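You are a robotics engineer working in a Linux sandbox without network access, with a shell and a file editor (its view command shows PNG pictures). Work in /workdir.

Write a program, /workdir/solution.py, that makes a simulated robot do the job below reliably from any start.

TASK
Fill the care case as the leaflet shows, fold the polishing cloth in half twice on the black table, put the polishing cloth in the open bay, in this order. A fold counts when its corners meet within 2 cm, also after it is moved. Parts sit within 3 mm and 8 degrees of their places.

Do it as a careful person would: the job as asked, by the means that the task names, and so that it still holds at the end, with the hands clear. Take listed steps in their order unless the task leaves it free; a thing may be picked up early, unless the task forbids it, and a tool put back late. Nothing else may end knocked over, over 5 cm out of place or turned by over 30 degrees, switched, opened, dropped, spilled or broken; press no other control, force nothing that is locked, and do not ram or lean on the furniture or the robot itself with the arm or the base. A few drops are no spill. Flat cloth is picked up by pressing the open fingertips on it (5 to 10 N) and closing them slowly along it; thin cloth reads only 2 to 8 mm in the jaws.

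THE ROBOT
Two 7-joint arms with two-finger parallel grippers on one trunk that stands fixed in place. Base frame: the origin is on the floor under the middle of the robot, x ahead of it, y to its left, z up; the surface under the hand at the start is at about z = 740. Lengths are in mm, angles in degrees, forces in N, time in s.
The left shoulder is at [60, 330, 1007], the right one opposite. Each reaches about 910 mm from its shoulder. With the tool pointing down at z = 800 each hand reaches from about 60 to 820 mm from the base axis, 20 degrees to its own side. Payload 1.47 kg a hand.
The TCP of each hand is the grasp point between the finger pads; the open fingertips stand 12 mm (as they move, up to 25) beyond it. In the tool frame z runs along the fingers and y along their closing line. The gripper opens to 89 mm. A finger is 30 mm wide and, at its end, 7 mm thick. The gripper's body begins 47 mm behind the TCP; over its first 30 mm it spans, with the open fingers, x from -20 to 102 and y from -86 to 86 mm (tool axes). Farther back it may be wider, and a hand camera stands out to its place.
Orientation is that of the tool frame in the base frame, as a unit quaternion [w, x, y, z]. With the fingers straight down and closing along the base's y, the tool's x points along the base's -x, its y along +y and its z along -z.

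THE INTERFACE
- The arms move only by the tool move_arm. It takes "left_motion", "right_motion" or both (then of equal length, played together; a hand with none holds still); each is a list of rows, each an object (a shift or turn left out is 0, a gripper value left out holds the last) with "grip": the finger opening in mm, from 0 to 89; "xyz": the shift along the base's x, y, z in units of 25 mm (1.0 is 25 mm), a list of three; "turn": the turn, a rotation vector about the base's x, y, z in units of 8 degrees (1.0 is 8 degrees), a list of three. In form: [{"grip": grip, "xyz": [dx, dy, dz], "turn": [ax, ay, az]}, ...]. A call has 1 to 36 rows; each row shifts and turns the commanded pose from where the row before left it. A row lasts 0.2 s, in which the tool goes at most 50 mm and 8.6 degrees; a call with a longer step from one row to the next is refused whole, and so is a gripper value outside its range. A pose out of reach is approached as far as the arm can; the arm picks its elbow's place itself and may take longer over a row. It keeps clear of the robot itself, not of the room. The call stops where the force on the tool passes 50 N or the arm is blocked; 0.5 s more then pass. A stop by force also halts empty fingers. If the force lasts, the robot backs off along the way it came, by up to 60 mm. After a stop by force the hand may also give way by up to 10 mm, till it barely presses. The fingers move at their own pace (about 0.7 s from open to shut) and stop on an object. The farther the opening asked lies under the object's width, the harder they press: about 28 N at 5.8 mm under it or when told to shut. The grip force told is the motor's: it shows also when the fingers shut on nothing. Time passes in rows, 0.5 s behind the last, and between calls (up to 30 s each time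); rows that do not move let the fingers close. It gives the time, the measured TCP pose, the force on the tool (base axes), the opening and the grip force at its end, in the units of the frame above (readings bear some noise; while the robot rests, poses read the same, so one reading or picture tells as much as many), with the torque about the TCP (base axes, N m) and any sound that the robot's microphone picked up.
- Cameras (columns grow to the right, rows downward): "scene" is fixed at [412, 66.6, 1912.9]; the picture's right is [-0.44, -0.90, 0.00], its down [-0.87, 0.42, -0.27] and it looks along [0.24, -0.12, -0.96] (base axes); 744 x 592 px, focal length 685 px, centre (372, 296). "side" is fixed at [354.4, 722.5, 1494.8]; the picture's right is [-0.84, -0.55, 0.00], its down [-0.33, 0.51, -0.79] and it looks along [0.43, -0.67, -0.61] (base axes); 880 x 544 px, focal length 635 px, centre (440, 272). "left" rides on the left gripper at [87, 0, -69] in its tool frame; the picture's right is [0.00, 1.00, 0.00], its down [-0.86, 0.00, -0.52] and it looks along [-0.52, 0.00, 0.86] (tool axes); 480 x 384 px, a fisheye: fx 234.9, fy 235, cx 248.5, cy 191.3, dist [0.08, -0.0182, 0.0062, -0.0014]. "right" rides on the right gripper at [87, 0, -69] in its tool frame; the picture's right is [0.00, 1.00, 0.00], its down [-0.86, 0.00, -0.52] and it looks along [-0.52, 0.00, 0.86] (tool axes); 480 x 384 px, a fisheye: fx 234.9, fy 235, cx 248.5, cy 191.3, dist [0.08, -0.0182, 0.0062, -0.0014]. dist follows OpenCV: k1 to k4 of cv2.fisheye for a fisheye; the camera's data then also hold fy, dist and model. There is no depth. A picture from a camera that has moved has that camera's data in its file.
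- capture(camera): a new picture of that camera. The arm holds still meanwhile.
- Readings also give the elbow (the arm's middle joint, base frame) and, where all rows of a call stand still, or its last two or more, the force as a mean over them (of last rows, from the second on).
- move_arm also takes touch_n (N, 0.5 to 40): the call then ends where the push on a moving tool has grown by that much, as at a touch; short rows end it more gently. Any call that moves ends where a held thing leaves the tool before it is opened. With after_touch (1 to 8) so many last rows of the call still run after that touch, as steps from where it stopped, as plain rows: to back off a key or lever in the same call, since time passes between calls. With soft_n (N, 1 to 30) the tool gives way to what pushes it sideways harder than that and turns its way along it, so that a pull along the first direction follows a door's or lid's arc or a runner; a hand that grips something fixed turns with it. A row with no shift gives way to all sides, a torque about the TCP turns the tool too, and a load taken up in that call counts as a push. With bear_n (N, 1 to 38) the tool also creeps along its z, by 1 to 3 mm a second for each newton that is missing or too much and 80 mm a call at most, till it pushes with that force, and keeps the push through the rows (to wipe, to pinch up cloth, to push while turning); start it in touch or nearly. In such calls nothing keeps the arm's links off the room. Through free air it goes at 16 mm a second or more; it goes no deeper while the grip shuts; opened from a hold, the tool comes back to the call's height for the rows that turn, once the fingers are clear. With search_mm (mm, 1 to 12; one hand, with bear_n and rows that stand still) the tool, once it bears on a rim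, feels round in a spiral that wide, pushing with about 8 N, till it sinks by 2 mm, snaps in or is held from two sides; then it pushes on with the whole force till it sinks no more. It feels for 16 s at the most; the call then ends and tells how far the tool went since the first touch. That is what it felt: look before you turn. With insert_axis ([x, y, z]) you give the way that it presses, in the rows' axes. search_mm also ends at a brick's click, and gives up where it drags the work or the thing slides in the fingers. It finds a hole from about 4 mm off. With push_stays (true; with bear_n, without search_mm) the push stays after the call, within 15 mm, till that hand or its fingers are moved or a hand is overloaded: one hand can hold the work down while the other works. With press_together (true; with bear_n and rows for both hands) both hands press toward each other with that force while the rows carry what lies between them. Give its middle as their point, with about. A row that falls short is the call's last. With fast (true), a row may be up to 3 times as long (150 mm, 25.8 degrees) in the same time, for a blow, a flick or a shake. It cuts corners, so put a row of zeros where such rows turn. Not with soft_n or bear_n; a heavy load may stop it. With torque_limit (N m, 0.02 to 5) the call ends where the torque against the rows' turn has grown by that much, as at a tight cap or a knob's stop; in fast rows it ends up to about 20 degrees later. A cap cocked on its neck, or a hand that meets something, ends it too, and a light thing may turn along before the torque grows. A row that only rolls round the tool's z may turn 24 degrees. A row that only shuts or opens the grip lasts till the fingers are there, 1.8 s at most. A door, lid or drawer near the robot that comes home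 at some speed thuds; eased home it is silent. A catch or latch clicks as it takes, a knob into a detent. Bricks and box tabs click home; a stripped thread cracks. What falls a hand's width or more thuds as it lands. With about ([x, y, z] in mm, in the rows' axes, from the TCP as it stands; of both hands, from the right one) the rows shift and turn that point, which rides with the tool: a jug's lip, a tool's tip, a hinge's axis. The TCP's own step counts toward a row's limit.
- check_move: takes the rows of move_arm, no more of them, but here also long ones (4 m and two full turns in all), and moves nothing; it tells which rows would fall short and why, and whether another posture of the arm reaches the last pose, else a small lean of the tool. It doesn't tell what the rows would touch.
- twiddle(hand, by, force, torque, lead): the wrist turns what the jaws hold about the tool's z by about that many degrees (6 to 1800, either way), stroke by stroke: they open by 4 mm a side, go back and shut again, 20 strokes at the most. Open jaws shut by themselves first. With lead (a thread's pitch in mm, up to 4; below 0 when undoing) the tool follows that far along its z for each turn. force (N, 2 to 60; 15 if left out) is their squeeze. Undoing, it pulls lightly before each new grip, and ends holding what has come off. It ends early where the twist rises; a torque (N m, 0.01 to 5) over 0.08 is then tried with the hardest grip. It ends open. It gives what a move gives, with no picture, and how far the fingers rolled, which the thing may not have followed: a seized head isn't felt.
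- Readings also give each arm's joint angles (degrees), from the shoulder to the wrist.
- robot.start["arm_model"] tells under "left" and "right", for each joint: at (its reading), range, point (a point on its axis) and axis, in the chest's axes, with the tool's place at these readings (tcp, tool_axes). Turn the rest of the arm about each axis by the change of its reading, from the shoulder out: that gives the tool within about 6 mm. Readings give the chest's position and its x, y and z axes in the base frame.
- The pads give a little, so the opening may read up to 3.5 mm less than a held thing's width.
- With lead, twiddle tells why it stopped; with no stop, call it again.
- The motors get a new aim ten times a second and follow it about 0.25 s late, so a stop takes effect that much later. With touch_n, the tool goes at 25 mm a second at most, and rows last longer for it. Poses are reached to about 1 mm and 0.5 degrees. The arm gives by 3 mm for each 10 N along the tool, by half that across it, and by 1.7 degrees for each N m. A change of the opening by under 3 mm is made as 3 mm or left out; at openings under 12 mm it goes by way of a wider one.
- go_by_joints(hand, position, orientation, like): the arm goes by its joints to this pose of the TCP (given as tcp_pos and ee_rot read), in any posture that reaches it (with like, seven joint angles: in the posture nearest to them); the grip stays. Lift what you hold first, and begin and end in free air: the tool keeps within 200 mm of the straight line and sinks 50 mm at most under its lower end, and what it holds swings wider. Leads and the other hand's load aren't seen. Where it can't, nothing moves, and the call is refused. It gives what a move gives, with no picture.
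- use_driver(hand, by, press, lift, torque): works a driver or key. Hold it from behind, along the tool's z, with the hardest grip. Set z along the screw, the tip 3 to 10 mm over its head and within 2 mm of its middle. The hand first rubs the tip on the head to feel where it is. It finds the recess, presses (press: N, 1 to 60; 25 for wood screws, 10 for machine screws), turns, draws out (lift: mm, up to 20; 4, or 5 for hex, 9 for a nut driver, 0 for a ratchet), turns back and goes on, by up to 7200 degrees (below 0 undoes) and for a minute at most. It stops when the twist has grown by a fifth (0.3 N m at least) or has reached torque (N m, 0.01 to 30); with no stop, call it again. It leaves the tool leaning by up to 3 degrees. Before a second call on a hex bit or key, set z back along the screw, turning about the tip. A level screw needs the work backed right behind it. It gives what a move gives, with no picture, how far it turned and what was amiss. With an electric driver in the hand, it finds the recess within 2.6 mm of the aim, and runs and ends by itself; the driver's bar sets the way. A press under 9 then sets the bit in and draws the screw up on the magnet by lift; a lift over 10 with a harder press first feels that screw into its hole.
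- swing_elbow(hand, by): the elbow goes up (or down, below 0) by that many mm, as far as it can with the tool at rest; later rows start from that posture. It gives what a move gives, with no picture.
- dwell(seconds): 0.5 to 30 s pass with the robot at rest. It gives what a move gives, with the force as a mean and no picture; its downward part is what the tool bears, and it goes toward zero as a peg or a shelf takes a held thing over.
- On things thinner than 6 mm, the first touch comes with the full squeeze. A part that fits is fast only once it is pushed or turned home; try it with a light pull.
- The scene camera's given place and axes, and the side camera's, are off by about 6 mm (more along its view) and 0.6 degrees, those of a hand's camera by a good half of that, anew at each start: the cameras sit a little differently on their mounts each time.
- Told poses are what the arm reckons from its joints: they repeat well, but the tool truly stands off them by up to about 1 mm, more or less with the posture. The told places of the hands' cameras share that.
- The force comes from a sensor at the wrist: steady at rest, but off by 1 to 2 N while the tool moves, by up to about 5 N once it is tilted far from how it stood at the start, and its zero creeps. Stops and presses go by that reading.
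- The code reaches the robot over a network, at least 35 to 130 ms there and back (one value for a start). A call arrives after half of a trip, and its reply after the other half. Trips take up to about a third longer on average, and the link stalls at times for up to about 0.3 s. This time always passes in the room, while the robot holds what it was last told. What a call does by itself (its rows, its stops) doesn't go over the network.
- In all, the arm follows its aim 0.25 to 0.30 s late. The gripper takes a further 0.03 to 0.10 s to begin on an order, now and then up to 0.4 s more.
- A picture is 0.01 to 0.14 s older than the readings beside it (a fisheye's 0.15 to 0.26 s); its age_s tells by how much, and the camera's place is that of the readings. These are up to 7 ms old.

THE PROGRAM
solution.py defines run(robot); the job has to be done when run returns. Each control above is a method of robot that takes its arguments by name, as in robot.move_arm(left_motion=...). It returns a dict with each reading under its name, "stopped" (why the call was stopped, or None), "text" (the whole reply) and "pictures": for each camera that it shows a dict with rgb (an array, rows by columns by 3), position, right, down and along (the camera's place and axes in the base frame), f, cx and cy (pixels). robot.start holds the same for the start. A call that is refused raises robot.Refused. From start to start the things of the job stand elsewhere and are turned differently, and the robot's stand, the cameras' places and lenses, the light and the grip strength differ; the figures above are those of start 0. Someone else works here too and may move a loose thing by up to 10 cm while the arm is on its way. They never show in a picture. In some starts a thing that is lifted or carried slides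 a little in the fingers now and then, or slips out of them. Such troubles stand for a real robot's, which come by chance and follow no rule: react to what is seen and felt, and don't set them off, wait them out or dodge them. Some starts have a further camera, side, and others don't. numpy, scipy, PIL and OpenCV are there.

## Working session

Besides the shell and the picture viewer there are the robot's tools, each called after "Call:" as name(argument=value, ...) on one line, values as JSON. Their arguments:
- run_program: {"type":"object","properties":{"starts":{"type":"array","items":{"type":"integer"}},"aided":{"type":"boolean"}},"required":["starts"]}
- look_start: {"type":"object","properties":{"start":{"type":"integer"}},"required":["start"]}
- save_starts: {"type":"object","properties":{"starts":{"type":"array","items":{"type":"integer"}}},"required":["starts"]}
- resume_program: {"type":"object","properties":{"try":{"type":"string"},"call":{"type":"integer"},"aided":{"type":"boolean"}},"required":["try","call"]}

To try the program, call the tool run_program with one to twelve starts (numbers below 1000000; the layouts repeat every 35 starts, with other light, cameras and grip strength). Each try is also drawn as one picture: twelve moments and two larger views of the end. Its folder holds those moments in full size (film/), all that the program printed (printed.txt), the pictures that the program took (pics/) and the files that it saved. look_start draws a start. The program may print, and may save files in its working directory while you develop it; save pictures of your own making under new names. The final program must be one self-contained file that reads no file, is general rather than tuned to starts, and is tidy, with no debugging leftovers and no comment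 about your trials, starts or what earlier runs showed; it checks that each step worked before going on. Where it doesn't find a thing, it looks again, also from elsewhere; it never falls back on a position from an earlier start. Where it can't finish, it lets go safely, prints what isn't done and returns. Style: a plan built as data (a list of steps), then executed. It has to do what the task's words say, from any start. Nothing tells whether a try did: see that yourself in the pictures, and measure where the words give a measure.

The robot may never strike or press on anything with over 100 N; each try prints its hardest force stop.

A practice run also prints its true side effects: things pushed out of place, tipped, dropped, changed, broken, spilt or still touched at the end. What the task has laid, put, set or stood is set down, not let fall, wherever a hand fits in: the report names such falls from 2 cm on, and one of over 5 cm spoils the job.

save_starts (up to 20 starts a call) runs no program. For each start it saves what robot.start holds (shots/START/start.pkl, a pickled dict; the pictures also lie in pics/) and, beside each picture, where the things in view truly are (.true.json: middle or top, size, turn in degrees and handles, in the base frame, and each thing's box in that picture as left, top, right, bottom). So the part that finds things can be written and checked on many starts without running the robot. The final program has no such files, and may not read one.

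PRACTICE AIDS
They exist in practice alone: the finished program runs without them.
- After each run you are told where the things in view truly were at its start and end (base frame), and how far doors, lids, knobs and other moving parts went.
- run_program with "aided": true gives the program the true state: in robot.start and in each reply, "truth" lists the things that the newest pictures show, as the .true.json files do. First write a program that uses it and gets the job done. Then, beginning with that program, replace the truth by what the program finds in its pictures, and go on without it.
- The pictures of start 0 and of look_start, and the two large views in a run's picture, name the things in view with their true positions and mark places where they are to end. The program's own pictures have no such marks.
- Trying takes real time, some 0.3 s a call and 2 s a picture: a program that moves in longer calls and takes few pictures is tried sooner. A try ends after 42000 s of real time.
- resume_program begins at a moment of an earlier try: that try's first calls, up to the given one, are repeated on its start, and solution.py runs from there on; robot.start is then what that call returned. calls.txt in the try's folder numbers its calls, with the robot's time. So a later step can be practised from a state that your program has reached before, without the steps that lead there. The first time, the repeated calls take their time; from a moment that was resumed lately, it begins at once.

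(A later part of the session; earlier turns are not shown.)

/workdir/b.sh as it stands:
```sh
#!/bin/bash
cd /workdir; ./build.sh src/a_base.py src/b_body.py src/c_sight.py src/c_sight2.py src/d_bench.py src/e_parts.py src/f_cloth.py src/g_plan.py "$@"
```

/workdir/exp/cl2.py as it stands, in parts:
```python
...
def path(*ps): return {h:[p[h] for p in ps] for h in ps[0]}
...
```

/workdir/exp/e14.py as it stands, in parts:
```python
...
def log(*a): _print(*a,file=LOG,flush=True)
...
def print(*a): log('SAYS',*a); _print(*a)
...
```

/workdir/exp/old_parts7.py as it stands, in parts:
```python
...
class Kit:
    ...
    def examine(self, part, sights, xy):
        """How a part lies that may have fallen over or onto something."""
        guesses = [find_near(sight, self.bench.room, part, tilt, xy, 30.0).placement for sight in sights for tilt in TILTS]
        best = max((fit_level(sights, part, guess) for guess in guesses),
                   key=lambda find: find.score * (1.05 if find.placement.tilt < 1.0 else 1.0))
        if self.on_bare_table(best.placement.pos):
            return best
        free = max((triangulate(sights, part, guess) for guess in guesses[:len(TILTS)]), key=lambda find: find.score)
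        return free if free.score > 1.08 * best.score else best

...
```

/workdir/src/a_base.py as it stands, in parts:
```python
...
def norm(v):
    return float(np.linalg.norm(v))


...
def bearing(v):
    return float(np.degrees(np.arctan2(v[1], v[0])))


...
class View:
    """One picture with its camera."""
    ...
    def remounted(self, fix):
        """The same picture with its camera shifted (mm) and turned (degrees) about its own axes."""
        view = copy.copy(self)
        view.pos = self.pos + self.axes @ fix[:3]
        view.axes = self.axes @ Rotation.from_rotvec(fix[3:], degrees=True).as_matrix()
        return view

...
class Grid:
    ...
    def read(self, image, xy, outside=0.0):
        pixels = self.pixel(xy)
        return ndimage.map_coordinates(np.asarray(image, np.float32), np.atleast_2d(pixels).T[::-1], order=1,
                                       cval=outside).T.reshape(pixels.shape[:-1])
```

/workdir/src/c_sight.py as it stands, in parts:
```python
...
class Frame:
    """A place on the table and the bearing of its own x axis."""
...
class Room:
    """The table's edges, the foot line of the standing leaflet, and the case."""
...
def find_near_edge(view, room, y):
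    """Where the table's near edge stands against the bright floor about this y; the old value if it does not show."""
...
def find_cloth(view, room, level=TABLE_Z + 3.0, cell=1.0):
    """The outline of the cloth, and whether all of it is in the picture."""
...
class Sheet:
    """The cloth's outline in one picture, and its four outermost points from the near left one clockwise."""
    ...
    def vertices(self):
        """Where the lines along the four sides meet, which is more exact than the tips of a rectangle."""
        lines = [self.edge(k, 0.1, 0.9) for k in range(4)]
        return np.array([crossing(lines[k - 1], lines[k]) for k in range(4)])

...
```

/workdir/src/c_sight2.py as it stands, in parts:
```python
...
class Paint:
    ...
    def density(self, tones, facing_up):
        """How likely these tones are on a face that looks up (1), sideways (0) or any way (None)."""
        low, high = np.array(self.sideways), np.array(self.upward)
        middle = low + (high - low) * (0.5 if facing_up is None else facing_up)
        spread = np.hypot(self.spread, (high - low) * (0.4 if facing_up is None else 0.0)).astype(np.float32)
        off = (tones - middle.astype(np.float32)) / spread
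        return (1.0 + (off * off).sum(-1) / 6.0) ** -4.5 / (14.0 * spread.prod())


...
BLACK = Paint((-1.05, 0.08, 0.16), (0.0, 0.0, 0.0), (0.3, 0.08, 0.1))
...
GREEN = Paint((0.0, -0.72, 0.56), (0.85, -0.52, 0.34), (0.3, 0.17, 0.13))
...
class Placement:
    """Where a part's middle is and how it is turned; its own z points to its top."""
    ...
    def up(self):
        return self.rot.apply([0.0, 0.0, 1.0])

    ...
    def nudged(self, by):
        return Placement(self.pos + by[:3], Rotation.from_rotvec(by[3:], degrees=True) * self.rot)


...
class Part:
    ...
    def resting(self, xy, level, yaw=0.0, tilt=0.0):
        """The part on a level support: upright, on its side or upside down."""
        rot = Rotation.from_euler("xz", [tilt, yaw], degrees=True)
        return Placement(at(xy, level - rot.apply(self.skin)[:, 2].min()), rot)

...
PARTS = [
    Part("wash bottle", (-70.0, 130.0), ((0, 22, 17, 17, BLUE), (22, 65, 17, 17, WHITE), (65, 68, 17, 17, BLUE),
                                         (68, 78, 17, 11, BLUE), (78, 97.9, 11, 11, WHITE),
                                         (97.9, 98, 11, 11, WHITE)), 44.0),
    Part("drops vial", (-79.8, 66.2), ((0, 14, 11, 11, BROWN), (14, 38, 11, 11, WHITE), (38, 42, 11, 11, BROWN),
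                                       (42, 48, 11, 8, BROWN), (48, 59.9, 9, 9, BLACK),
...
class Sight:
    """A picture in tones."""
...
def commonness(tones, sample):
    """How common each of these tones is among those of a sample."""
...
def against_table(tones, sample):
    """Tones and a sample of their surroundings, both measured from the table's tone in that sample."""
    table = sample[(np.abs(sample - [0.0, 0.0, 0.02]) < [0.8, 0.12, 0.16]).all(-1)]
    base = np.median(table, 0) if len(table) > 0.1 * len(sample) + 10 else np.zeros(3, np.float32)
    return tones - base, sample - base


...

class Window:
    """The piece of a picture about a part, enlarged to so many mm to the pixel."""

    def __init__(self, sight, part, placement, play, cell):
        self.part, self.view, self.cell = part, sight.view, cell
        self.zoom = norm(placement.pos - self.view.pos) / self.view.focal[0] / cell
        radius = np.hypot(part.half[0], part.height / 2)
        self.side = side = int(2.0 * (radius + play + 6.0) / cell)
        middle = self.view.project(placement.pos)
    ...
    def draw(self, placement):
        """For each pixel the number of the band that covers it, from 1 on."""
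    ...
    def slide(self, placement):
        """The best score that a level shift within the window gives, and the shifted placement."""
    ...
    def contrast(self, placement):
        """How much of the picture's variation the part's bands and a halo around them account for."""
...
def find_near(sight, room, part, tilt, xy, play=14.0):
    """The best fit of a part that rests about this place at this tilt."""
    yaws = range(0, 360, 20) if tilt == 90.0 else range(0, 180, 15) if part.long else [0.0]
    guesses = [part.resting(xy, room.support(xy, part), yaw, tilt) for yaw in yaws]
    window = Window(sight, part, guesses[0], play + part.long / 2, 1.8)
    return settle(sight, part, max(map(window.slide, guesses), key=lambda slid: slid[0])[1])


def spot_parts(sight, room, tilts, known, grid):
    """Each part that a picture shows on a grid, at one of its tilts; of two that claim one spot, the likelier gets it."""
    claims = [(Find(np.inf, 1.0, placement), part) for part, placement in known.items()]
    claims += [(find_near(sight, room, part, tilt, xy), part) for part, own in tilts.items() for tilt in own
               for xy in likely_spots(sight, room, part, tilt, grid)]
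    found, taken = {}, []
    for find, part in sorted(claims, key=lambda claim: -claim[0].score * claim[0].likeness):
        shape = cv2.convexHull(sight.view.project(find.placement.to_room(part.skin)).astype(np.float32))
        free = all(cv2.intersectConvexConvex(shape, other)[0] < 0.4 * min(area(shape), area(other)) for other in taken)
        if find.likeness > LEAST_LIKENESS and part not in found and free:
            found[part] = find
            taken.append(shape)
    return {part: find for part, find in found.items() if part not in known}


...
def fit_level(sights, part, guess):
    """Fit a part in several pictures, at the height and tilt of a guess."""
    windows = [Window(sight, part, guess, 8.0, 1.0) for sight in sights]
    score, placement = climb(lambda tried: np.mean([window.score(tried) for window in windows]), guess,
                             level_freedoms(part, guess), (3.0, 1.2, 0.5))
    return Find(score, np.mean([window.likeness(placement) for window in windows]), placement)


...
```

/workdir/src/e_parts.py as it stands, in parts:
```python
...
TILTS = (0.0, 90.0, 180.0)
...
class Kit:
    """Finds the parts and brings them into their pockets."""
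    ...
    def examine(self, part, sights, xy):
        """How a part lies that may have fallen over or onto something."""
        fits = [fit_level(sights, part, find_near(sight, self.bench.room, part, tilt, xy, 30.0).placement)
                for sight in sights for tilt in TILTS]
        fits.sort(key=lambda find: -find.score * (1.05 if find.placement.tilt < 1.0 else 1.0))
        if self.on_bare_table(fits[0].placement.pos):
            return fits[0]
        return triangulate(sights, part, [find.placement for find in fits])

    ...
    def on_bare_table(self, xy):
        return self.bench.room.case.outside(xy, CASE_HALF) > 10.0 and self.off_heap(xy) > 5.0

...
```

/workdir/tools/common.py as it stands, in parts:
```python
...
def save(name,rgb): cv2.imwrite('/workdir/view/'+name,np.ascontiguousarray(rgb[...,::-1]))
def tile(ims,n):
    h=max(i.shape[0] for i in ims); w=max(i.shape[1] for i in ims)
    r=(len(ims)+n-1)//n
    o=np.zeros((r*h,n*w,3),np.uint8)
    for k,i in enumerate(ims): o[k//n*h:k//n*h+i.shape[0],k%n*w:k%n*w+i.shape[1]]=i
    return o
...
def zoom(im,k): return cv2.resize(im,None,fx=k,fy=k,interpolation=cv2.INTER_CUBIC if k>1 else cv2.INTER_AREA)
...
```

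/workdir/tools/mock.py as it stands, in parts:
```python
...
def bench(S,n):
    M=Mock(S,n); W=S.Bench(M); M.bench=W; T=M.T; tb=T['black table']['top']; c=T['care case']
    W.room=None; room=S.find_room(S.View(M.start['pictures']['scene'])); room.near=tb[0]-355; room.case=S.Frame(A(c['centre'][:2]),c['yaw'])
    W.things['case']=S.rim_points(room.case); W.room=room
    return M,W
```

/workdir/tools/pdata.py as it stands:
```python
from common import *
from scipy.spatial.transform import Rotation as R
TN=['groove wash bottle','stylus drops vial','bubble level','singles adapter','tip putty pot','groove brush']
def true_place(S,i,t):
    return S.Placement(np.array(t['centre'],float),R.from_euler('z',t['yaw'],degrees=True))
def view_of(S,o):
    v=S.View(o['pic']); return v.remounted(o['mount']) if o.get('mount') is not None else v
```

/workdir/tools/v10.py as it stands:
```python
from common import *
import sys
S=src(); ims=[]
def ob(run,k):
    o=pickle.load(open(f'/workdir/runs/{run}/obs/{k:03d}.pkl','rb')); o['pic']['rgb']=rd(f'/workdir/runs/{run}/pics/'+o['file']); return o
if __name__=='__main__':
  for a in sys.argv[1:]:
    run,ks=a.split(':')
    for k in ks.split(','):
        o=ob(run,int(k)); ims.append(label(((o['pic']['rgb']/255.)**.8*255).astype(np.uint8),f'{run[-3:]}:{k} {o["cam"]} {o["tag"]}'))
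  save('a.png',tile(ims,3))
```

View /workdir/view/a.png

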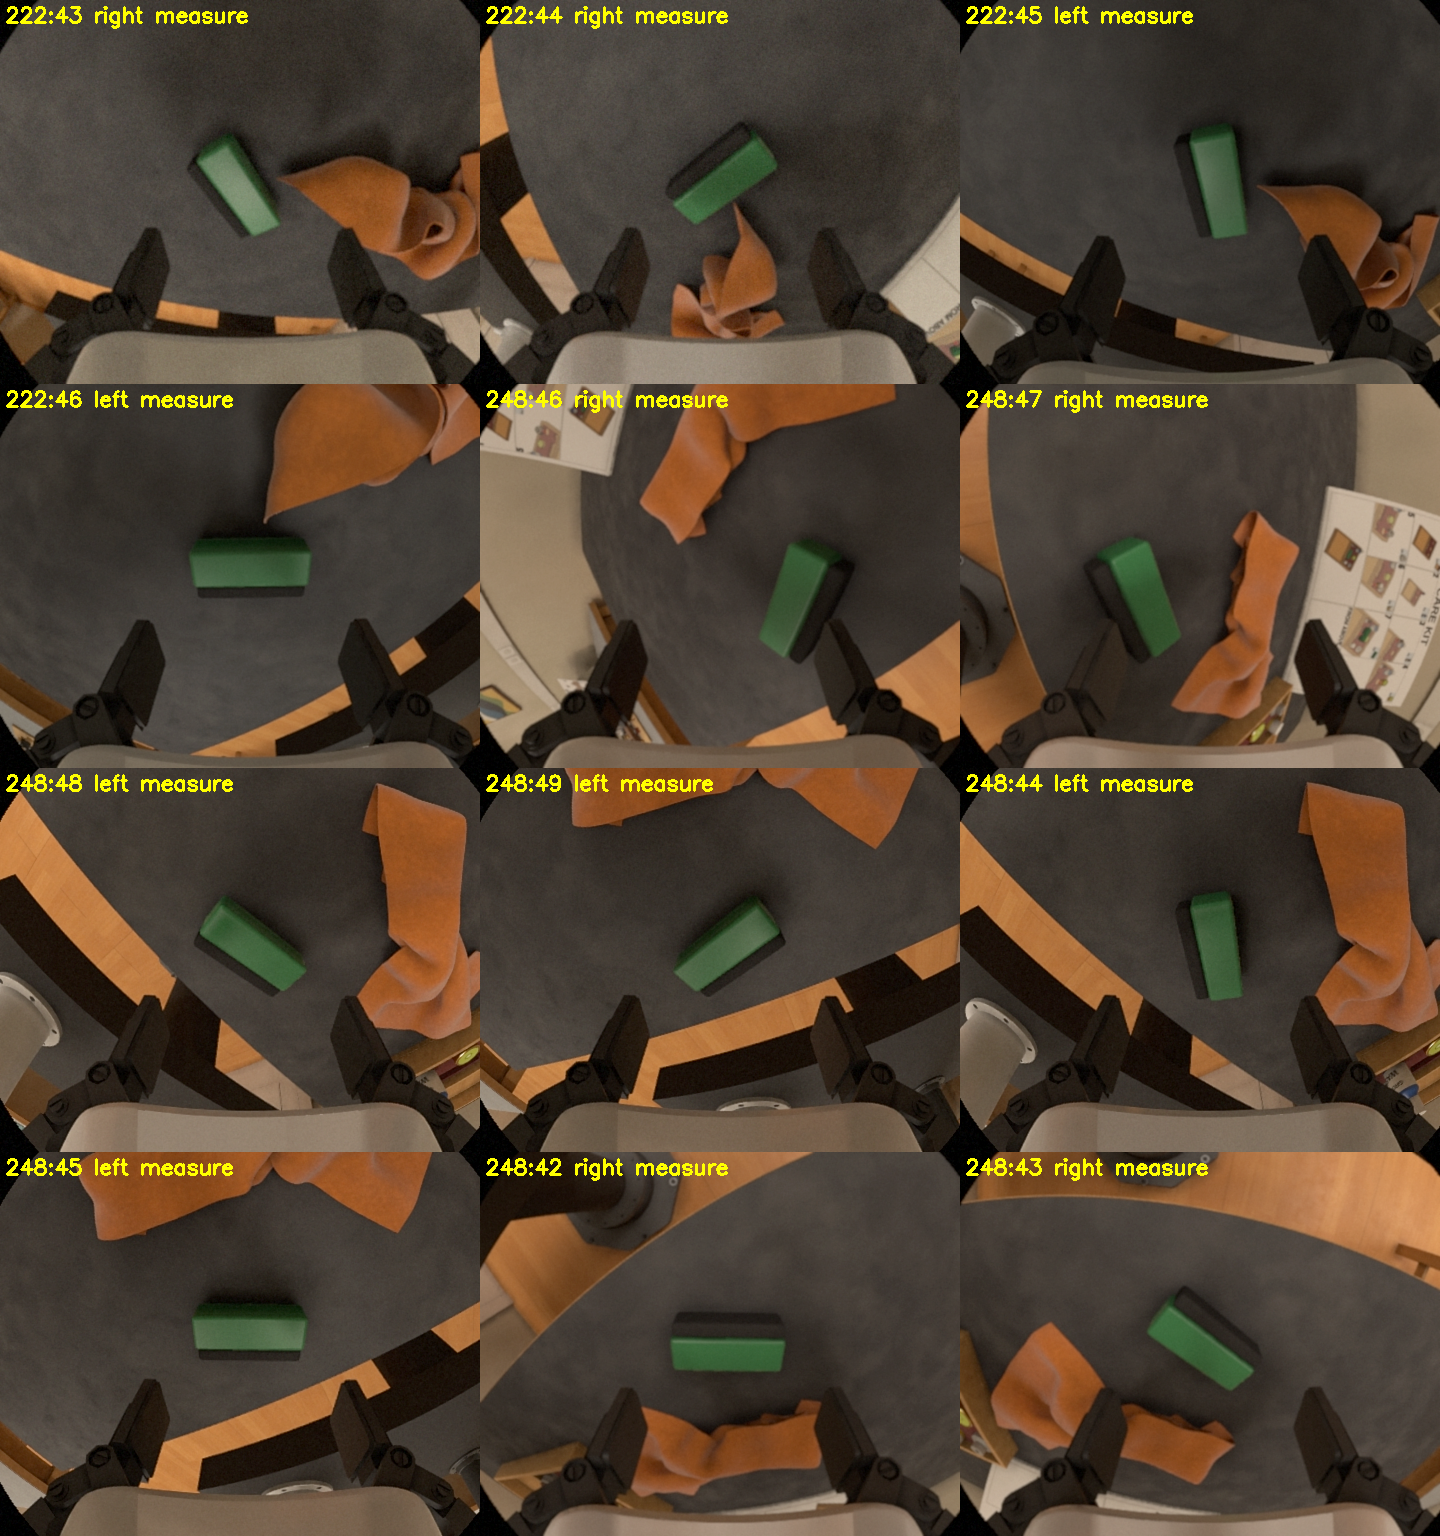

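```bash
cd /workdir/tools; cat > t_219.py <<'E'
from v10 import *
run='028_start219'
lengths=None
np.set_printoptions(precision=1,suppress=True)
for k in range(55,69):
    o=ob(run,k); v=S.View(o['pic']).remounted(o['mount']); r=o['room']
    room=S.Room(r['near'],-615,675,None,S.Frame(*r['case']))
    out,_=S.find_cloth(v,room,743.2); sh=S.Sheet(v,out)
    c=sh.vertices.copy(); sides=c[[0,3]]-c[1:3]; seen=np.linalg.norm(sides,axis=1)
    if lengths is None or c[:,0].min()>room.near-5: lengths=seen
    raw=c[[0,3]].copy()
    c[[0,3]]=c[1:3]+sides*np.maximum(lengths/seen,1.0)[:,None]
    near=S.find_near_edge(v,room,30)
    print(k,'near',round(near,1),'raw',near-raw[:,0],'over',near-c[[0,3],0],'y',c[[0,3],1].mean().round(1),'far',c[1:3].ravel(),lengths)
E
python t_219.py
cat > t_flip.py <<'E'
from v10 import *
import re
np.set_printoptions(precision=1,suppress=True)
P=S.PARTS[5]
for run in sorted(glob.glob('/workdir/runs/02[1-8]_*')):
    run=os.path.basename(run)
    if not os.path.exists(f'/workdir/runs/{run}/log.txt'): continue
    ks=[];n=0
    for l in open(f'/workdir/runs/{run}/log.txt'):
        m=re.match(r'  pic (\d+) (\w+) measure',l)
        if m: ks.append(int(m[1]))
        m=re.match(r'MEASURE groove brush (\w+) True \[(.*?), (.*?), (.*?)\] tilt 90',l)
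        if m and n<8:
            n+=1
            os_=[ob(run,k) for k in ks[-2:]]
            if not os_[0].get('room'): continue
            r=os_[0]['room']; room=S.Room(r['near'],-715,775,None,S.Frame(*r['case']))
            si=[S.Sight(S.View(o['pic']).remounted(o['mount'])) for o in os_]
            xy=np.array([float(m[2]),float(m[3])])
            f=max((S.fit_level(si,P,S.find_near(s,room,P,90.,xy,30.).placement) for s in si),key=lambda f:f.score)
            p=f.placement; q=S.Placement(p.pos+10*p.up,S.Rotation.from_euler('z',180,degrees=True)*p.rot)
            g=S.fit_level(si,P,q)
            def inf(f):
                W=[S.Window(s,P,f.placement,8.,1.) for s in si]
                dark=[]
                for w in W:
                    d=w.draw(f.placement).ravel(); b=(w.shades**2).sum(1)
                    dark.append((int((d==1).sum()),round(float(np.log(np.median(b[d==1])/np.median(b[d==0]))),2) if (d==1).any() else 0))
                return f"{f.placement.pos[:2]} s{f.score:.0f} c{1e3*np.mean([w.contrast(f.placement) for w in W]):.1f} {dark}"
            T=[t for t in os_[0]['truth'] if t['name']=='groove brush']
            print(run[-8:],ks[-1],m[1][0],inf(f),'|',inf(g),T and T[0]['centre'])
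E
python t_flip.py
```

```text
55 near 441.3 raw [-23.5 -30.2] over [-23.5 -30.2] y 125.2 far [786.3 198.7 784.6  60.1] [321.5 313.1]
56 near 441.3 raw [14.4  9.5] over [25.6 14. ] y 36.4 far [737.1  97.4 740.2 -42.2] [321.5 313.1]
57 near 441.3 raw [15. 10.] over [23.6 16.5] y 43.2 far [738.6  90.4 736.3 -53.5] [321.5 313.1]
58 near 441.3 raw [15.5  9.4] over [22.  17.4] y 46.0 far [740.   87.5 734.6 -57.2] [321.5 313.1]
59 near 441.1 raw [15.7  9.9] over [21.1 17.5] y 48.3 far [740.4  86.3 734.  -58. ] [321.5 313.1]
60 near 441.0 raw [15.2  9.9] over [20.7 17.9] y 48.6 far [740.6  86.3 733.2 -58.6] [321.5 313.1]
61 near 441.2 raw [15.6  9.7] over [20.5 17.5] y 48.5 far [741.   85.9 734.  -58.5] [321.5 313.1]
62 near 440.8 raw [15.9 10. ] over [20.7 17.6] y 48.8 far [740.4  85.7 733.3 -59.3] [321.5 313.1]
63 near 441.2 raw [15.3 10.6] over [20.5 17.6] y 48.5 far [741.   85.7 733.8 -58.8] [321.5 313.1]
64 near 440.8 raw [14.8 10.1] over [20.8 17.8] y 48.7 far [740.4  85.6 733.2 -58.4] [321.5 313.1]
65 near 441.0 raw [15.4  9.6] over [21.1 17.7] y 48.8 far [740.1  85.3 733.3 -59.2] [321.5 313.1]
66 near 441.1 raw [15.7 10.3] over [20.4 17.4] y 49.4 far [740.9  85.1 733.7 -59.5] [321.5 313.1]
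67 near 440.9 raw [16.2  9.1] over [20.7 17.6] y 49.4 far [740.4  85.  733.  -60.6] [321.5 313.1]
68 near 441.5 raw [15.7  9.5] over [20.6 17.6] y 49.2 far [741.1  85.1 733.8 -59.9] [321.5 313.1]
start206 42 l [434.1 213.1] s6093 c-161.0 [(1520, -0.97), (1506, -1.02)] | [423.8 218.4] s2398 c-201.3 [(614, 0.2), (619, 0.01)] []
start206 44 r [485.8 180.6] s8694 c-56.6 [(1244, -0.87), (658, -0.6)] | [472.1 179.7] s6027 c-41.4 [(685, 0.14), (1357, -0.08)] []
start222 40 r [540.7 125.1] s5891 c-95.6 [(725, -0.52), (1402, -0.65)] | [549.1 116.4] s4998 c-89.0 [(1259, -0.52), (673, -0.29)] []
start222 42 l [551.3 115.7] s6514 c-96.6 [(858, -0.47), (1683, -1.16)] | [543.4 123.2] s6194 c-109.4 [(816, -0.55), (553, -0.61)] []
start222 44 r [541.4 124.4] s5795 c-90.1 [(699, -0.53), (1421, -0.68)] | [548.1 116.9] s4915 c-87.3 [(1228, -0.55), (672, -0.3)] []
start222 46 l [550.7 114.9] s6870 c-84.6 [(860, -0.47), (1684, -1.11)] | [544.  122.4] s6600 c-97.7 [(816, -0.55), (556, -0.62)] []
start222 48 r [540.7 125.4] s5795 c-99.4 [(715, -0.47), (1406, -0.67)] | [549.1 116.1] s4938 c-92.5 [(1221, -0.53), (679, -0.23)] []
start222 50 l [550.7 114.5] s6891 c-82.8 [(858, -0.46), (1686, -1.15)] | [543.5 121.9] s6546 c-99.4 [(820, -0.58), (622, -0.61)] []
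start222 52 r [540.  124.4] s5693 c-105.1 [(699, -0.51), (1383, -0.64)] | [548.5 115.8] s4878 c-95.1 [(1254, -0.55), (647, -0.29)] []
start222 54 l [550.2 113.6] s6702 c-83.3 [(860, -0.43), (1677, -1.18)] | [543.4 121.6] s6339 c-94.0 [(814, -0.55), (608, -0.62)] []
start248 41 r [422.7 169.3] s6330 c-152.3 [(1177, -1.38), (635, -0.8)] | [406.5 175.4] s5668 c-73.3 [(677, 0.02), (1365, -0.18)] []
start248 43 r [377.4 239.5] s7568 c-27.7 [(1777, -0.39), (1466, -0.42)] | [387.3 233.4] s5675 c-30.4 [(551, -0.27), (628, -0.17)] []
start248 45 l [390.4 233.6] s6090 c-95.0 [(866, -0.48), (1681, -1.06)] | [381.8 239.1] s5649 c-115.0 [(825, -0.61), (619, -0.39)] []
start248 47 r [362.6 235.7] s7474 c-57.8 [(1363, -0.84), (1357, -0.71)] | [372.7 238.4] s5620 c-61.0 [(688, -0.03), (684, -0.01)] []
start248 49 l [379.  240.1] s6721 c-61.2 [(1371, -0.49), (1368, -0.53)] | [368.7 238.1] s6209 c-65.0 [(654, -0.46), (665, -0.62)] []
start248 51 r [362.3 236.3] s7441 c-53.6 [(1380, -0.8), (1353, -0.73)] | [372.5 239.7] s5531 c-56.3 [(685, -0.03), (683, -0.01)] []
start248 53 l [379.6 240.9] s6629 c-57.7 [(1374, -0.47), (1370, -0.44)] | [368.6 237.9] s6378 c-60.6 [(672, -0.46), (670, -0.59)] []
start248 55 r [362.8 235.7] s7534 c-50.1 [(1398, -0.82), (1352, -0.71)] | [372.5 238.3] s5620 c-57.3 [(684, -0.02), (679, -0.02)] []
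```

```bash
cd /workdir/tools; cat > t_tone.py <<'E'
from v10 import *
np.set_printoptions(precision=2,suppress=True)
ims=[]
for run,k,pts in (('028_start222',46,[(250,v) for v in range(146,220,4)]),('028_start248',49,[(250+t*.6,160+t*.8) for t in range(-28,56,4)])):
    o=ob(run,k); s=S.Sight(S.View(o['pic']))
    base=np.median(s.tones[120:250,120:170].reshape(-1,3),0)
    for u,v in pts: print(k,int(u),int(v),s.tones[int(v)-1:int(v)+2,int(u)-1:int(u)+2].mean((0,1))-base,o['pic']['rgb'][int(v),int(u)])
    ims.append(zoom(((o['pic']['rgb'][100:260,170:330]/255.)**.6*255).astype(np.uint8),3))
save('a.png',tile(ims,2))
E
python t_tone.py
```

```text
46 250 146 [-1.65  0.2   0.14] [7 4 3]
46 250 150 [-1.82  0.06  0.27] [6 5 4]
46 250 154 [-0.83 -0.59  0.64] [ 9 16  8]
46 250 158 [-0.52 -0.98  0.86] [ 7 20  8]
46 250 162 [-0.27 -0.78  0.81] [11 26  9]
46 250 166 [-0.03 -0.67  0.67] [18 34 15]
46 250 170 [ 0.4  -0.61  0.5 ] [32 54 29]
46 250 174 [ 0.62 -0.56  0.42] [40 66 37]
46 250 178 [ 0.65 -0.54  0.38] [42 68 40]
46 250 182 [ 0.69 -0.55  0.38] [44 71 43]
46 250 186 [ 0.72 -0.56  0.39] [44 72 43]
46 250 190 [ 0.76 -0.57  0.38] [47 77 46]
46 250 194 [ 0.78 -0.56  0.37] [48 78 46]
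46 250 198 [ 0.8  -0.57  0.39] [49 80 48]
46 250 202 [ 0.19 -0.51  0.44] [27 44 23]
46 250 206 [-0.49  0.04  0.04] [25 21 18]
46 250 210 [-0.44  0.02  0.05] [23 22 18]
46 250 214 [-0.05 -0.01 -0.02] [37 34 31]
46 250 218 [ 0.14 -0.02 -0.03] [43 40 37]
49 233 137 [-0.41 -0.    0.03] [29 24 22]
49 235 140 [-0.58 -0.    0.09] [26 23 17]
49 238 144 [-0.78  0.08  0.06] [23 19 16]
49 240 147 [-1.18  0.13  0.11] [14 10  8]
49 242 150 [-1.01 -0.3   0.62] [10 12  4]
49 245 153 [-0.48 -0.55  0.82] [16 23  9]
49 247 156 [-0.32 -0.55  0.84] [17 25  7]
49 250 160 [ 0.47 -0.61  0.45] [40 65 36]
49 252 163 [ 0.69 -0.44  0.27] [60 82 53]
49 254 166 [ 0.7  -0.46  0.3 ] [56 80 49]
49 257 169 [ 0.74 -0.45  0.29] [61 85 53]
49 259 172 [ 0.76 -0.43  0.28] [64 85 55]
49 262 176 [ 0.8  -0.42  0.26] [67 90 59]
49 264 179 [ 0.81 -0.41  0.26] [68 90 59]
49 266 182 [ 0.83 -0.41  0.25] [69 91 60]
49 269 185 [ 0.54 -0.53  0.38] [49 77 44]
49 271 188 [-0.68 -0.08  0.23] [22 19 13]
49 274 192 [-0.55  0.04  0.03] [26 21 17]
49 276 195 [-0.49  0.03  0.04] [24 18 14]
49 278 198 [ 0.07 -0.02 -0.04] [48 43 37]
49 281 201 [ 0.14 -0.03 -0.02] [50 44 38]
```

View /workdir/view/a.png

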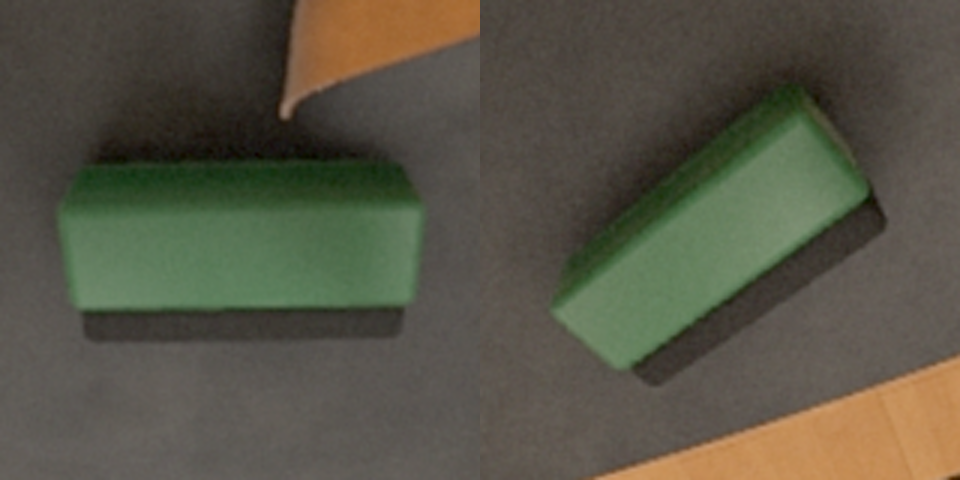

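```bash
cd /workdir/tools; cat > t_flip2.py <<'E'
from v10 import *
import re,sys
np.set_printoptions(precision=1,suppress=True)
CAP=[20.]
def evidence(part, upright, tones, sample):
    tones, sample = S.against_table(tones, sample)
    usual = S.commonness(tones, sample)
    ratios = [paint.density(tones, float(r0 > r1 or z1 - z0 < 1.0) if upright else None) / usual for z0, z1, r0, r1, paint in part.bands]
    return np.array([np.log(0.7+np.minimum(ratio,20. if upright else CAP[0])) if band[4] is S.BLACK else np.log(0.2 + np.minimum(ratio, 20.0)) for band, ratio in zip(part.bands, ratios)], np.float32)
S.evidence=evidence
for run in sorted(glob.glob('/workdir/runs/0[12][0-9]_*')):
    run=os.path.basename(run)
    if run<'018' or not os.path.exists(f'/workdir/runs/{run}/log.txt'): continue
    ks=[];n=0
    for l in open(f'/workdir/runs/{run}/log.txt'):
        m=re.match(r'  pic (\d+) (\w+) measure',l)
        if m: ks.append(int(m[1]))
        m=re.match(r'MEASURE (groove brush|drops vial) (\w+) True \[(.*?), (.*?), (.*?)\] tilt 90',l)
        if m and n<5:
            n+=1; P=[p for p in S.PARTS if p.name==m[1]][0]
            os_=[ob(run,k) for k in ks[-2:]]
            r=os_[0].get('room') or dict(near=195,case=(np.array([600,-900.]),0.)); room=S.Room(r['near'],-715,775,None,S.Frame(*r['case']))
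            si=[S.Sight(S.View(o['pic']).remounted(o['mount'])) for o in os_]
            xy=np.array([float(m[3]),float(m[4])]); out=[]
            for cap in (20.,3.,1.5,0.6):
                CAP[0]=cap
                f=max((S.fit_level(si,P,S.find_near(s,room,P,90.,xy,30.).placement) for s in si),key=lambda f:f.score)
                p=f.placement; q=S.Placement(p.pos+(10 if P.long else -10)*p.up,S.Rotation.from_euler('z',180,degrees=True)*p.rot)
                g=S.fit_level(si,P,q)
                out.append(f"{p.pos[:2]} b{S.bearing(p.up):.0f} {g.score/f.score:.2f}")
            T=[t for t in os_[0]['truth'] if P.name in t['name']]
            print(run[-8:],ks[-1],P.name[-5:],m[2][0],' | '.join(out),T and T[0]['centre'][:2])
E
python t_flip2.py
```

```text
start206 42 brush l [434.1 213.1] b148 0.39 | [433.4 211.9] b148 0.49 | [433.4 211.9] b148 0.55 | [433.4 212.4] b149 0.63 []
start206 44 brush r [485.8 180.6] b-174 0.69 | [485.7 180.3] b-174 0.75 | [485.7 180.3] b-174 0.79 | [485.7 180.3] b-174 0.83 []
start222 40 brush r [540.7 125.1] b-49 0.85 | [540.7 125.1] b-49 0.85 | [540.7 125.1] b-48 0.87 | [540.7 125.1] b-48 0.89 []
start222 42 brush l [551.3 115.7] b132 0.95 | [551.3 115.7] b132 0.97 | [551.3 115.7] b132 1.00 | [549.5 114.1] b133 1.01 []
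start222 44 brush r [541.4 124.4] b-48 0.85 | [540.8 124.4] b-48 0.86 | [540.4 124.4] b-48 0.87 | [540.4 124.4] b-48 0.90 []
start222 46 brush l [550.7 114.9] b132 0.96 | [550.5 114.4] b133 0.99 | [550.5 114.4] b133 1.01 | [550.7 114.9] b132 1.03 []
start222 48 brush r [540.7 125.4] b-48 0.85 | [540.5 124.3] b-48 0.86 | [540.3 124.8] b-48 0.87 | [540.3 124.8] b-48 0.90 []
start248 41 brush r [422.7 169.3] b154 0.90 | [422.7 169.3] b154 0.91 | [422.7 169.3] b155 0.92 | [422.1 169.8] b154 0.94 []
start248 43 brush r [377.4 239.5] b-31 0.75 | [377.4 239.5] b-31 0.78 | [377.4 239.5] b-31 0.81 | [377.9 239.5] b-32 0.85 []
start248 45 brush l [390.4 233.6] b150 0.93 | [390.3 234.2] b150 0.95 | [390.3 234.2] b150 0.96 | [390.4 233.6] b149 0.97 []
start248 47 brush r [362.6 235.7] b16 0.75 | [362.3 236.1] b16 0.83 | [362.8 236. ] b16 0.87 | [362.8 236. ] b16 0.91 []
start248 49 brush l [379.  240.1] b-166 0.92 | [379.  240.1] b-166 0.99 | [379.  240.1] b-166 1.01 | [379.1 240.7] b-166 1.03 []
```

```bash
cd /workdir/tools; cat > t_flip3.py <<'E'
from v10 import *
np.set_printoptions(precision=1,suppress=True)
P=S.PARTS[5]; ims=[]
for run,ks,pos,b in (('028_start248',(48,49),[362.5,236.2,753.],16),('028_start222',(45,46),[542,124,753.],-48)):
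  p=P.resting(np.array(pos[:2]),740.,b+90,90.); print(S.bearing(p.up),p.pos)
  for k in ks:
    o=ob(run,k); s=S.Sight(S.View(o['pic'])); w=S.Window(s,P,p,8.,0.35)
    im=(np.clip(w.shades.reshape(w.side,w.side,3)*.55,0,1)*255).astype(np.uint8).copy()
    d=w.draw(p)
    ev=[np.clip(128+40*w.evidence[i].reshape(w.side,w.side),0,255).astype(np.uint8) for i in (0,1)]
    ev=[np.dstack([e]*3) for e in ev]
    for I in [im]+ev:
        for i,c in ((1,(255,0,0)),(2,(255,255,0))): cv2.drawContours(I,cv2.findContours((d==i).astype(np.uint8),0,1)[0],-1,c,1)
        ims.append(I)
save('a.png',tile(ims,3))
E
python t_flip3.py
```

```text
15.999999999999988 [362.5 236.2 753. ]
-48.00000000000001 [542. 124. 753.]
```

View /workdir/view/a.png

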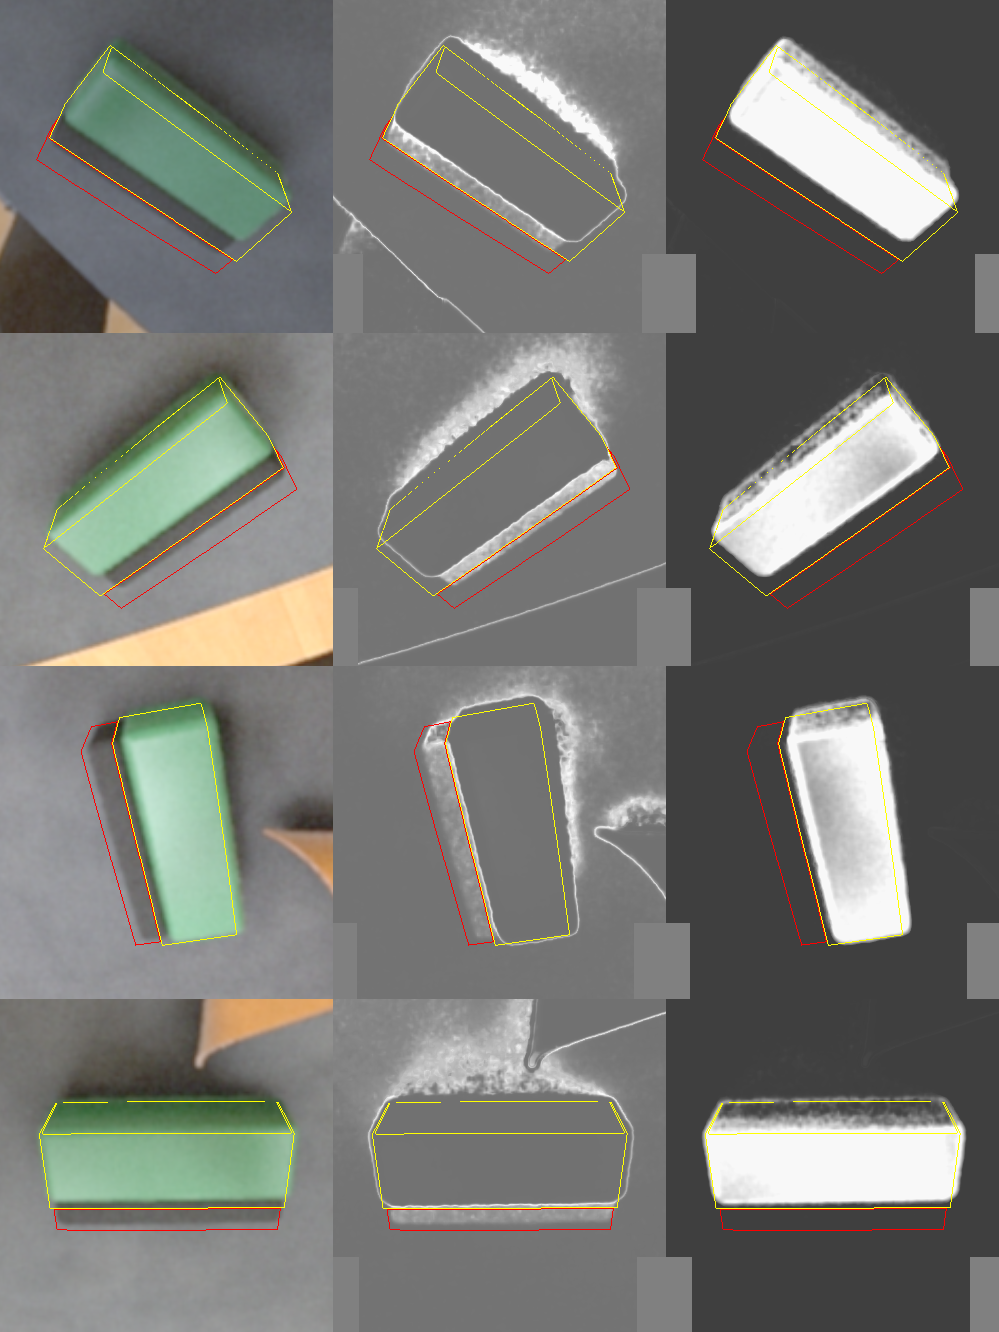

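```bash
cd /workdir; cp src/c_sight2.py exp/old_sight2_9.py; cp src/e_parts.py exp/old_parts9.py
python - <<'E'
p='src/c_sight2.py'; s=open(p).read()
old=s[s.index('def evidence(part'):s.index('class Window:')]
new='''def evidence(part, upright, tones, sample):
    """For each band of a part and each tone: how much that tone speaks for the band and against the surroundings.

    A lying part has a face in deep shade, where green still stands out; black tells little then, as shadow looks the same.
    """
    tones, sample = against_table(tones, sample)
    usual, layers = commonness(tones, sample), []
    for z0, z1, r0, r1, paint in part.bands:
        facings = [float(r0 > r1 or z1 - z0 < 1.0)] if upright else [None, -0.7] if paint is GREEN else [None]
        ratio = np.max([paint.density(tones, facing) for facing in facings], 0) / usual
        least, most = (0.2, 20.0) if paint is not BLACK else (0.7, 20.0 if upright else 1.5)
        layers.append(np.log(least + np.minimum(ratio, most)))
    return np.array(layers, np.float32)


'''
s=s.replace(old,new)
s=s.replace("a face that looks up (1), sideways (0) or any way (None).","a face that looks up (1), sideways (0), into the shade (less) or any way (None).")
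open(p,'w').write(s)
E
cd tools; sed -e '/^CAP=/,/^S.evidence=evidence/d' -e 's/for cap in (20.,3.,1.5,0.6):/for cap in (0,):/' -e '/CAP\[0\]=cap/d' -e 's/{g.score\/f.score:.2f}/{g.score\/f.score:.2f} lk{f.likeness:.2f}/' t_flip2.py > t_flip4.py; python t_flip4.py; head -40 t_fall.py; head -30 t_tri.py
```

```text
start206 42 brush l [433.4 211.9] b148 0.58 lk0.72 []
start206 44 brush r [485.7 180.3] b-174 0.79 lk0.91 []
start222 40 brush r [540.7 125.1] b-48 0.86 lk0.75 []
start222 42 brush l [543.5 123. ] b-47 0.84 lk0.92 []
start222 44 brush r [540.4 124.4] b-48 0.87 lk0.75 []
start222 46 brush l [543.7 122. ] b-47 0.84 lk0.93 []
start222 48 brush r [539.5 124.3] b-48 0.87 lk0.76 []
start248 41 brush r [422.7 169.3] b155 0.93 lk0.81 []
start248 43 brush r [377.4 239.5] b-31 0.81 lk0.97 []
start248 45 brush l [391.4 233.1] b152 1.12 lk0.87 []
start248 47 brush r [362.1 236.9] b16 0.88 lk0.90 []
start248 49 brush l [368.4 237.4] b15 0.95 lk0.81 []
from mock import *
from pdata import *
import time
S=src(); rng=np.random.default_rng(1)
for n in map(int,sys.argv[1:]):
    M,W=bench(S,n); K=S.Kit(W); T=M.T
    view=S.View(M.start['pictures']['scene']); o,_=S.find_cloth(view,W.room,752,3.0); K.heap=S.heap_points(o)
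    for i,p in enumerate(S.PARTS):
        if TN[i] in T: K.note(p,true_place(S,i,T[TN[i]]))
    for i,p in enumerate(S.PARTS[:2]):
        if p not in K.places: continue
        keep=K.places[p]; out=[]
        d0=S.norm(keep.pos[:2]-[60,330])
        for b in (0,45,90,180):
            bb=S.bearing(keep.pos[:2]-[60,330])+b; xy=keep.pos[:2]+S.heading(bb)*(p.height/2+p.half[0])
            if W.room.inside(xy)<10: continue
            t0=time.time(); K.note(p,p.resting(xy,740.,bb+90,90)); out.append(f"{b}:")
            for _ in range(5):
                t=K.plan(p)
                if t is None: out[-1]+='NONE'; break
                out[-1]+=f"{t.hand[0]}{t.grip.pitch}>"; K.note(p,t.put.placement)
                if t.put.placement.tilt<1: break
            else: out[-1]+='LOOP'
            out[-1]+=f'({time.time()-t0:.0f})'
        K.note(p,keep); print(n,p.name,round(d0),*out,flush=True)
from mock import *
from pdata import *
import sys,time,types
S=src()
So=types.ModuleType('So'); sys.modules['So']=So
for f in ['src/a_base.py','src/b_body.py','src/c_sight.py','exp/old_sight7.py','src/d_bench.py','exp/old_parts7.py']: exec(compile(open('/workdir/'+f).read(),f,'exec'),So.__dict__)
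ims=[]
for n in (19,23,24,25):
  for run in runs(n):
    fs=sorted(glob.glob(f'/workdir/runs/{run}/obs/*.pkl')); O=[pickle.load(open(f,'rb')) for f in fs]; st=int(run.split('start')[1].split('_')[0]); done=0
    for k in range(1,len(O)):
        a,b=O[k-1],O[k]
        if a['tag']!='measure' or b['tag']!='measure' or (k>1 and O[k-2]['tag']=='measure'): continue
        T={t['name']:t for t in b['truth']}; hp=A(b['now'][b['cam']+'_tcp_pos'])
        i=min((i for i in range(6) if TN[i] in T),key=lambda i:np.linalg.norm(A(T[TN[i]]['centre'][:2])-hp[:2])); t=T[TN[i]]; P=S.PARTS[i]
        if (t.get('tilt',0)<3 and abs(t['centre'][2]-740-P.height/2)<2) or (abs(t.get('tilt',0)-90)<3 and t['centre'][2]<741.5+P.half[1]): continue
        if st==186 and done>3 and i==3: continue
        done+=1; out=[]
        for m in (So,S):
            M,W=bench(m,st%35); K=m.Kit(W); W.room.case=m.Frame(A(T['care case']['centre'][:2]),T['care case']['yaw']); K.heap=A([[*t['centre']]])
            for o in (a,b): o['pic']['rgb']=rd(f'/workdir/runs/{run}/pics/'+o['file'])
            sights=[m.Sight(view_of(m,o)) for o in (a,b)]; t0=time.time()
            f=K.examine(m.PARTS[i],sights,A(t['centre'][:2])+[3,3])
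            out.append(f"{np.round(f.placement.pos-t['centre']).astype(int)} t{f.placement.tilt:.0f} b{S.bearing(f.placement.up):.0f} L{f.likeness:.2f} {time.time()-t0:.1f}s")
        print(run,k,P.name.split()[1],'z',t['centre'][2],'tilt',t.get('tilt'),'|',*out,flush=True)
        s=sights[1]; u=s.view.project(t['centre']).astype(int); c=np.maximum(u-60,0); im=zoom(s.view.rgb[c[1]:c[1]+120,c[0]:c[0]+120],1.3).copy()
        for h in s.view.project(f.placement.to_room(P.hulls)): cv2.polylines(im,[cv2.convexHull(((h-c)*1.3).astype(np.int32))],True,(0,255,255),1)
        ims.append(label(im,st))
save('a.png',tile(ims,8))
```

```bash
cd /workdir
python - <<'E'
p='src/c_sight2.py'; s=open(p).read()
s=s.replace('''def spot_parts(sight''','''def end_for_end(sight, part, placement):
    """The best fit of a lying part with its top the other way."""
    turned = placement.nudged(np.array([0.0, 0.0, 0.0, 0.0, 0.0, 180.0]))
    return Window(sight, part, turned, 20.0, 1.8).slide(turned)[1]


def spot_parts(sight''')
open(p,'w').write(s)
p='src/e_parts.py'; s=open(p).read()
old=s[s.index('        fits = [fit_level(sights, part, find_near('):s.index('        if self.on_bare_table(fits[0]')]
new='''        guesses = [find_near(sight, self.bench.room, part, tilt, xy, 30.0).placement for sight in sights for tilt in TILTS]
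        guesses += [end_for_end(sight, part, guess) for sight, guess in zip(sights, guesses[1::3])]
        fits = sorted((fit_level(sights, part, guess) for guess in guesses),
                      key=lambda find: -find.score * (1.05 if find.placement.tilt < 1.0 else 1.0))
'''
s=s.replace(old,new)
open(p,'w').write(s)
E
cd tools; cat > t_ex.py <<'E'
from v10 import *
import re,sys,types
np.set_printoptions(precision=1,suppress=True)
So=types.ModuleType('So'); sys.modules['So']=So
for f in ['src/a_base.py','src/b_body.py','src/c_sight.py','exp/old_sight2_9.py','src/d_bench.py','exp/old_parts9.py']: exec(compile(open('/workdir/'+f).read(),f,'exec'),So.__dict__)
for run in sorted(glob.glob('/workdir/runs/02[5-8]_*'))[int(sys.argv[1])::2]:
    run=os.path.basename(run)
    if not os.path.exists(f'/workdir/runs/{run}/log.txt'): continue
    ks=[];n=0
    for l in open(f'/workdir/runs/{run}/log.txt'):
        m=re.match(r'  pic (\d+) (\w+) measure',l)
        if m: ks.append(int(m[1]))
        m=re.match(r'MEASURE (groove brush|drops vial) (\w+) True \[(.*?), (.*?), (.*?)\] tilt (\d+)',l)
        if m and n<8:
            n+=1
            os_=[ob(run,k) for k in ks[-2:]]; out=[]
            xy=np.array([float(m[3]),float(m[4])])
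            for M in (So,S):
                P=[p for p in M.PARTS if p.name==m[1]][0]
                r=os_[0].get('room') or dict(near=195,case=(np.array([600,-900.]),0.)); room=M.Room(r['near'],-715,775,None,M.Frame(*r['case']))
                si=[M.Sight(M.View(o['pic']).remounted(o['mount'])) for o in os_]
                K=M.Kit.__new__(M.Kit); K.bench=types.SimpleNamespace(room=room); K.heap=np.zeros((0,3))
                f=K.examine(P,si,xy); p=f.placement
                out.append((p,f"{p.pos} t{p.tilt:.0f} b{M.bearing(p.up):.0f} L{f.likeness:.2f}"))
            same=np.linalg.norm(out[0][0].pos-out[1][0].pos)<2 and out[0][0].up@out[1][0].up>.98 and abs(out[1][0].tilt-int(m[6]))<5
            print('ok' if same else f"{run[-8:]} {ks[-1]} {P.name[-5:]} {m[2][0]} logged t{m[6]} old {out[0][1]} new {out[1][1]}",flush=True)
E
(python t_ex.py 0 > /tmp/e0.txt 2>&1 &); timeout 560 python t_ex.py 1 > /tmp/e1.txt 2>&1; sleep 5; cat /tmp/e0.txt /tmp/e1.txt | grep -c '^ok'; cat /tmp/e0.txt /tmp/e1.txt | grep -v '^ok'
```

```text
69
start213 41 brush r logged t0 old [388.6 255.3 753. ] t90 b150 L0.83 new [385.2 260.3 759. ] t0 b0 L0.75
start215 42 brush r logged t22 old [ 619.  -435.6  823.7] t137 b-19 L0.02 new [ 539.6 -374.1  776.5] t22 b114 L0.61
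start218 40 brush l logged t0 old [468.9 506.3 759. ] t0 b0 L0.76 new [473.4 497.2 753. ] t90 b141 L0.91
start222 42 brush l logged t90 old [551.3 115.7 753. ] t90 b132 L0.92 new [543.5 123.  753. ] t90 b-47 L0.92
start222 46 brush l logged t90 old [550.7 114.9 753. ] t90 b132 L0.94 new [543.7 122.  753. ] t90 b-47 L0.93
start221 34 brush r logged t0 old [453.6 237.8 759. ] t0 b0 L0.76 new [444.8 245.6 753. ] t90 b-56 L0.93
start223 36 brush l logged t0 old [431.2 493.3 753. ] t90 b-176 L0.81 new [425.5 497.7 759. ] t0 b0 L0.76
```

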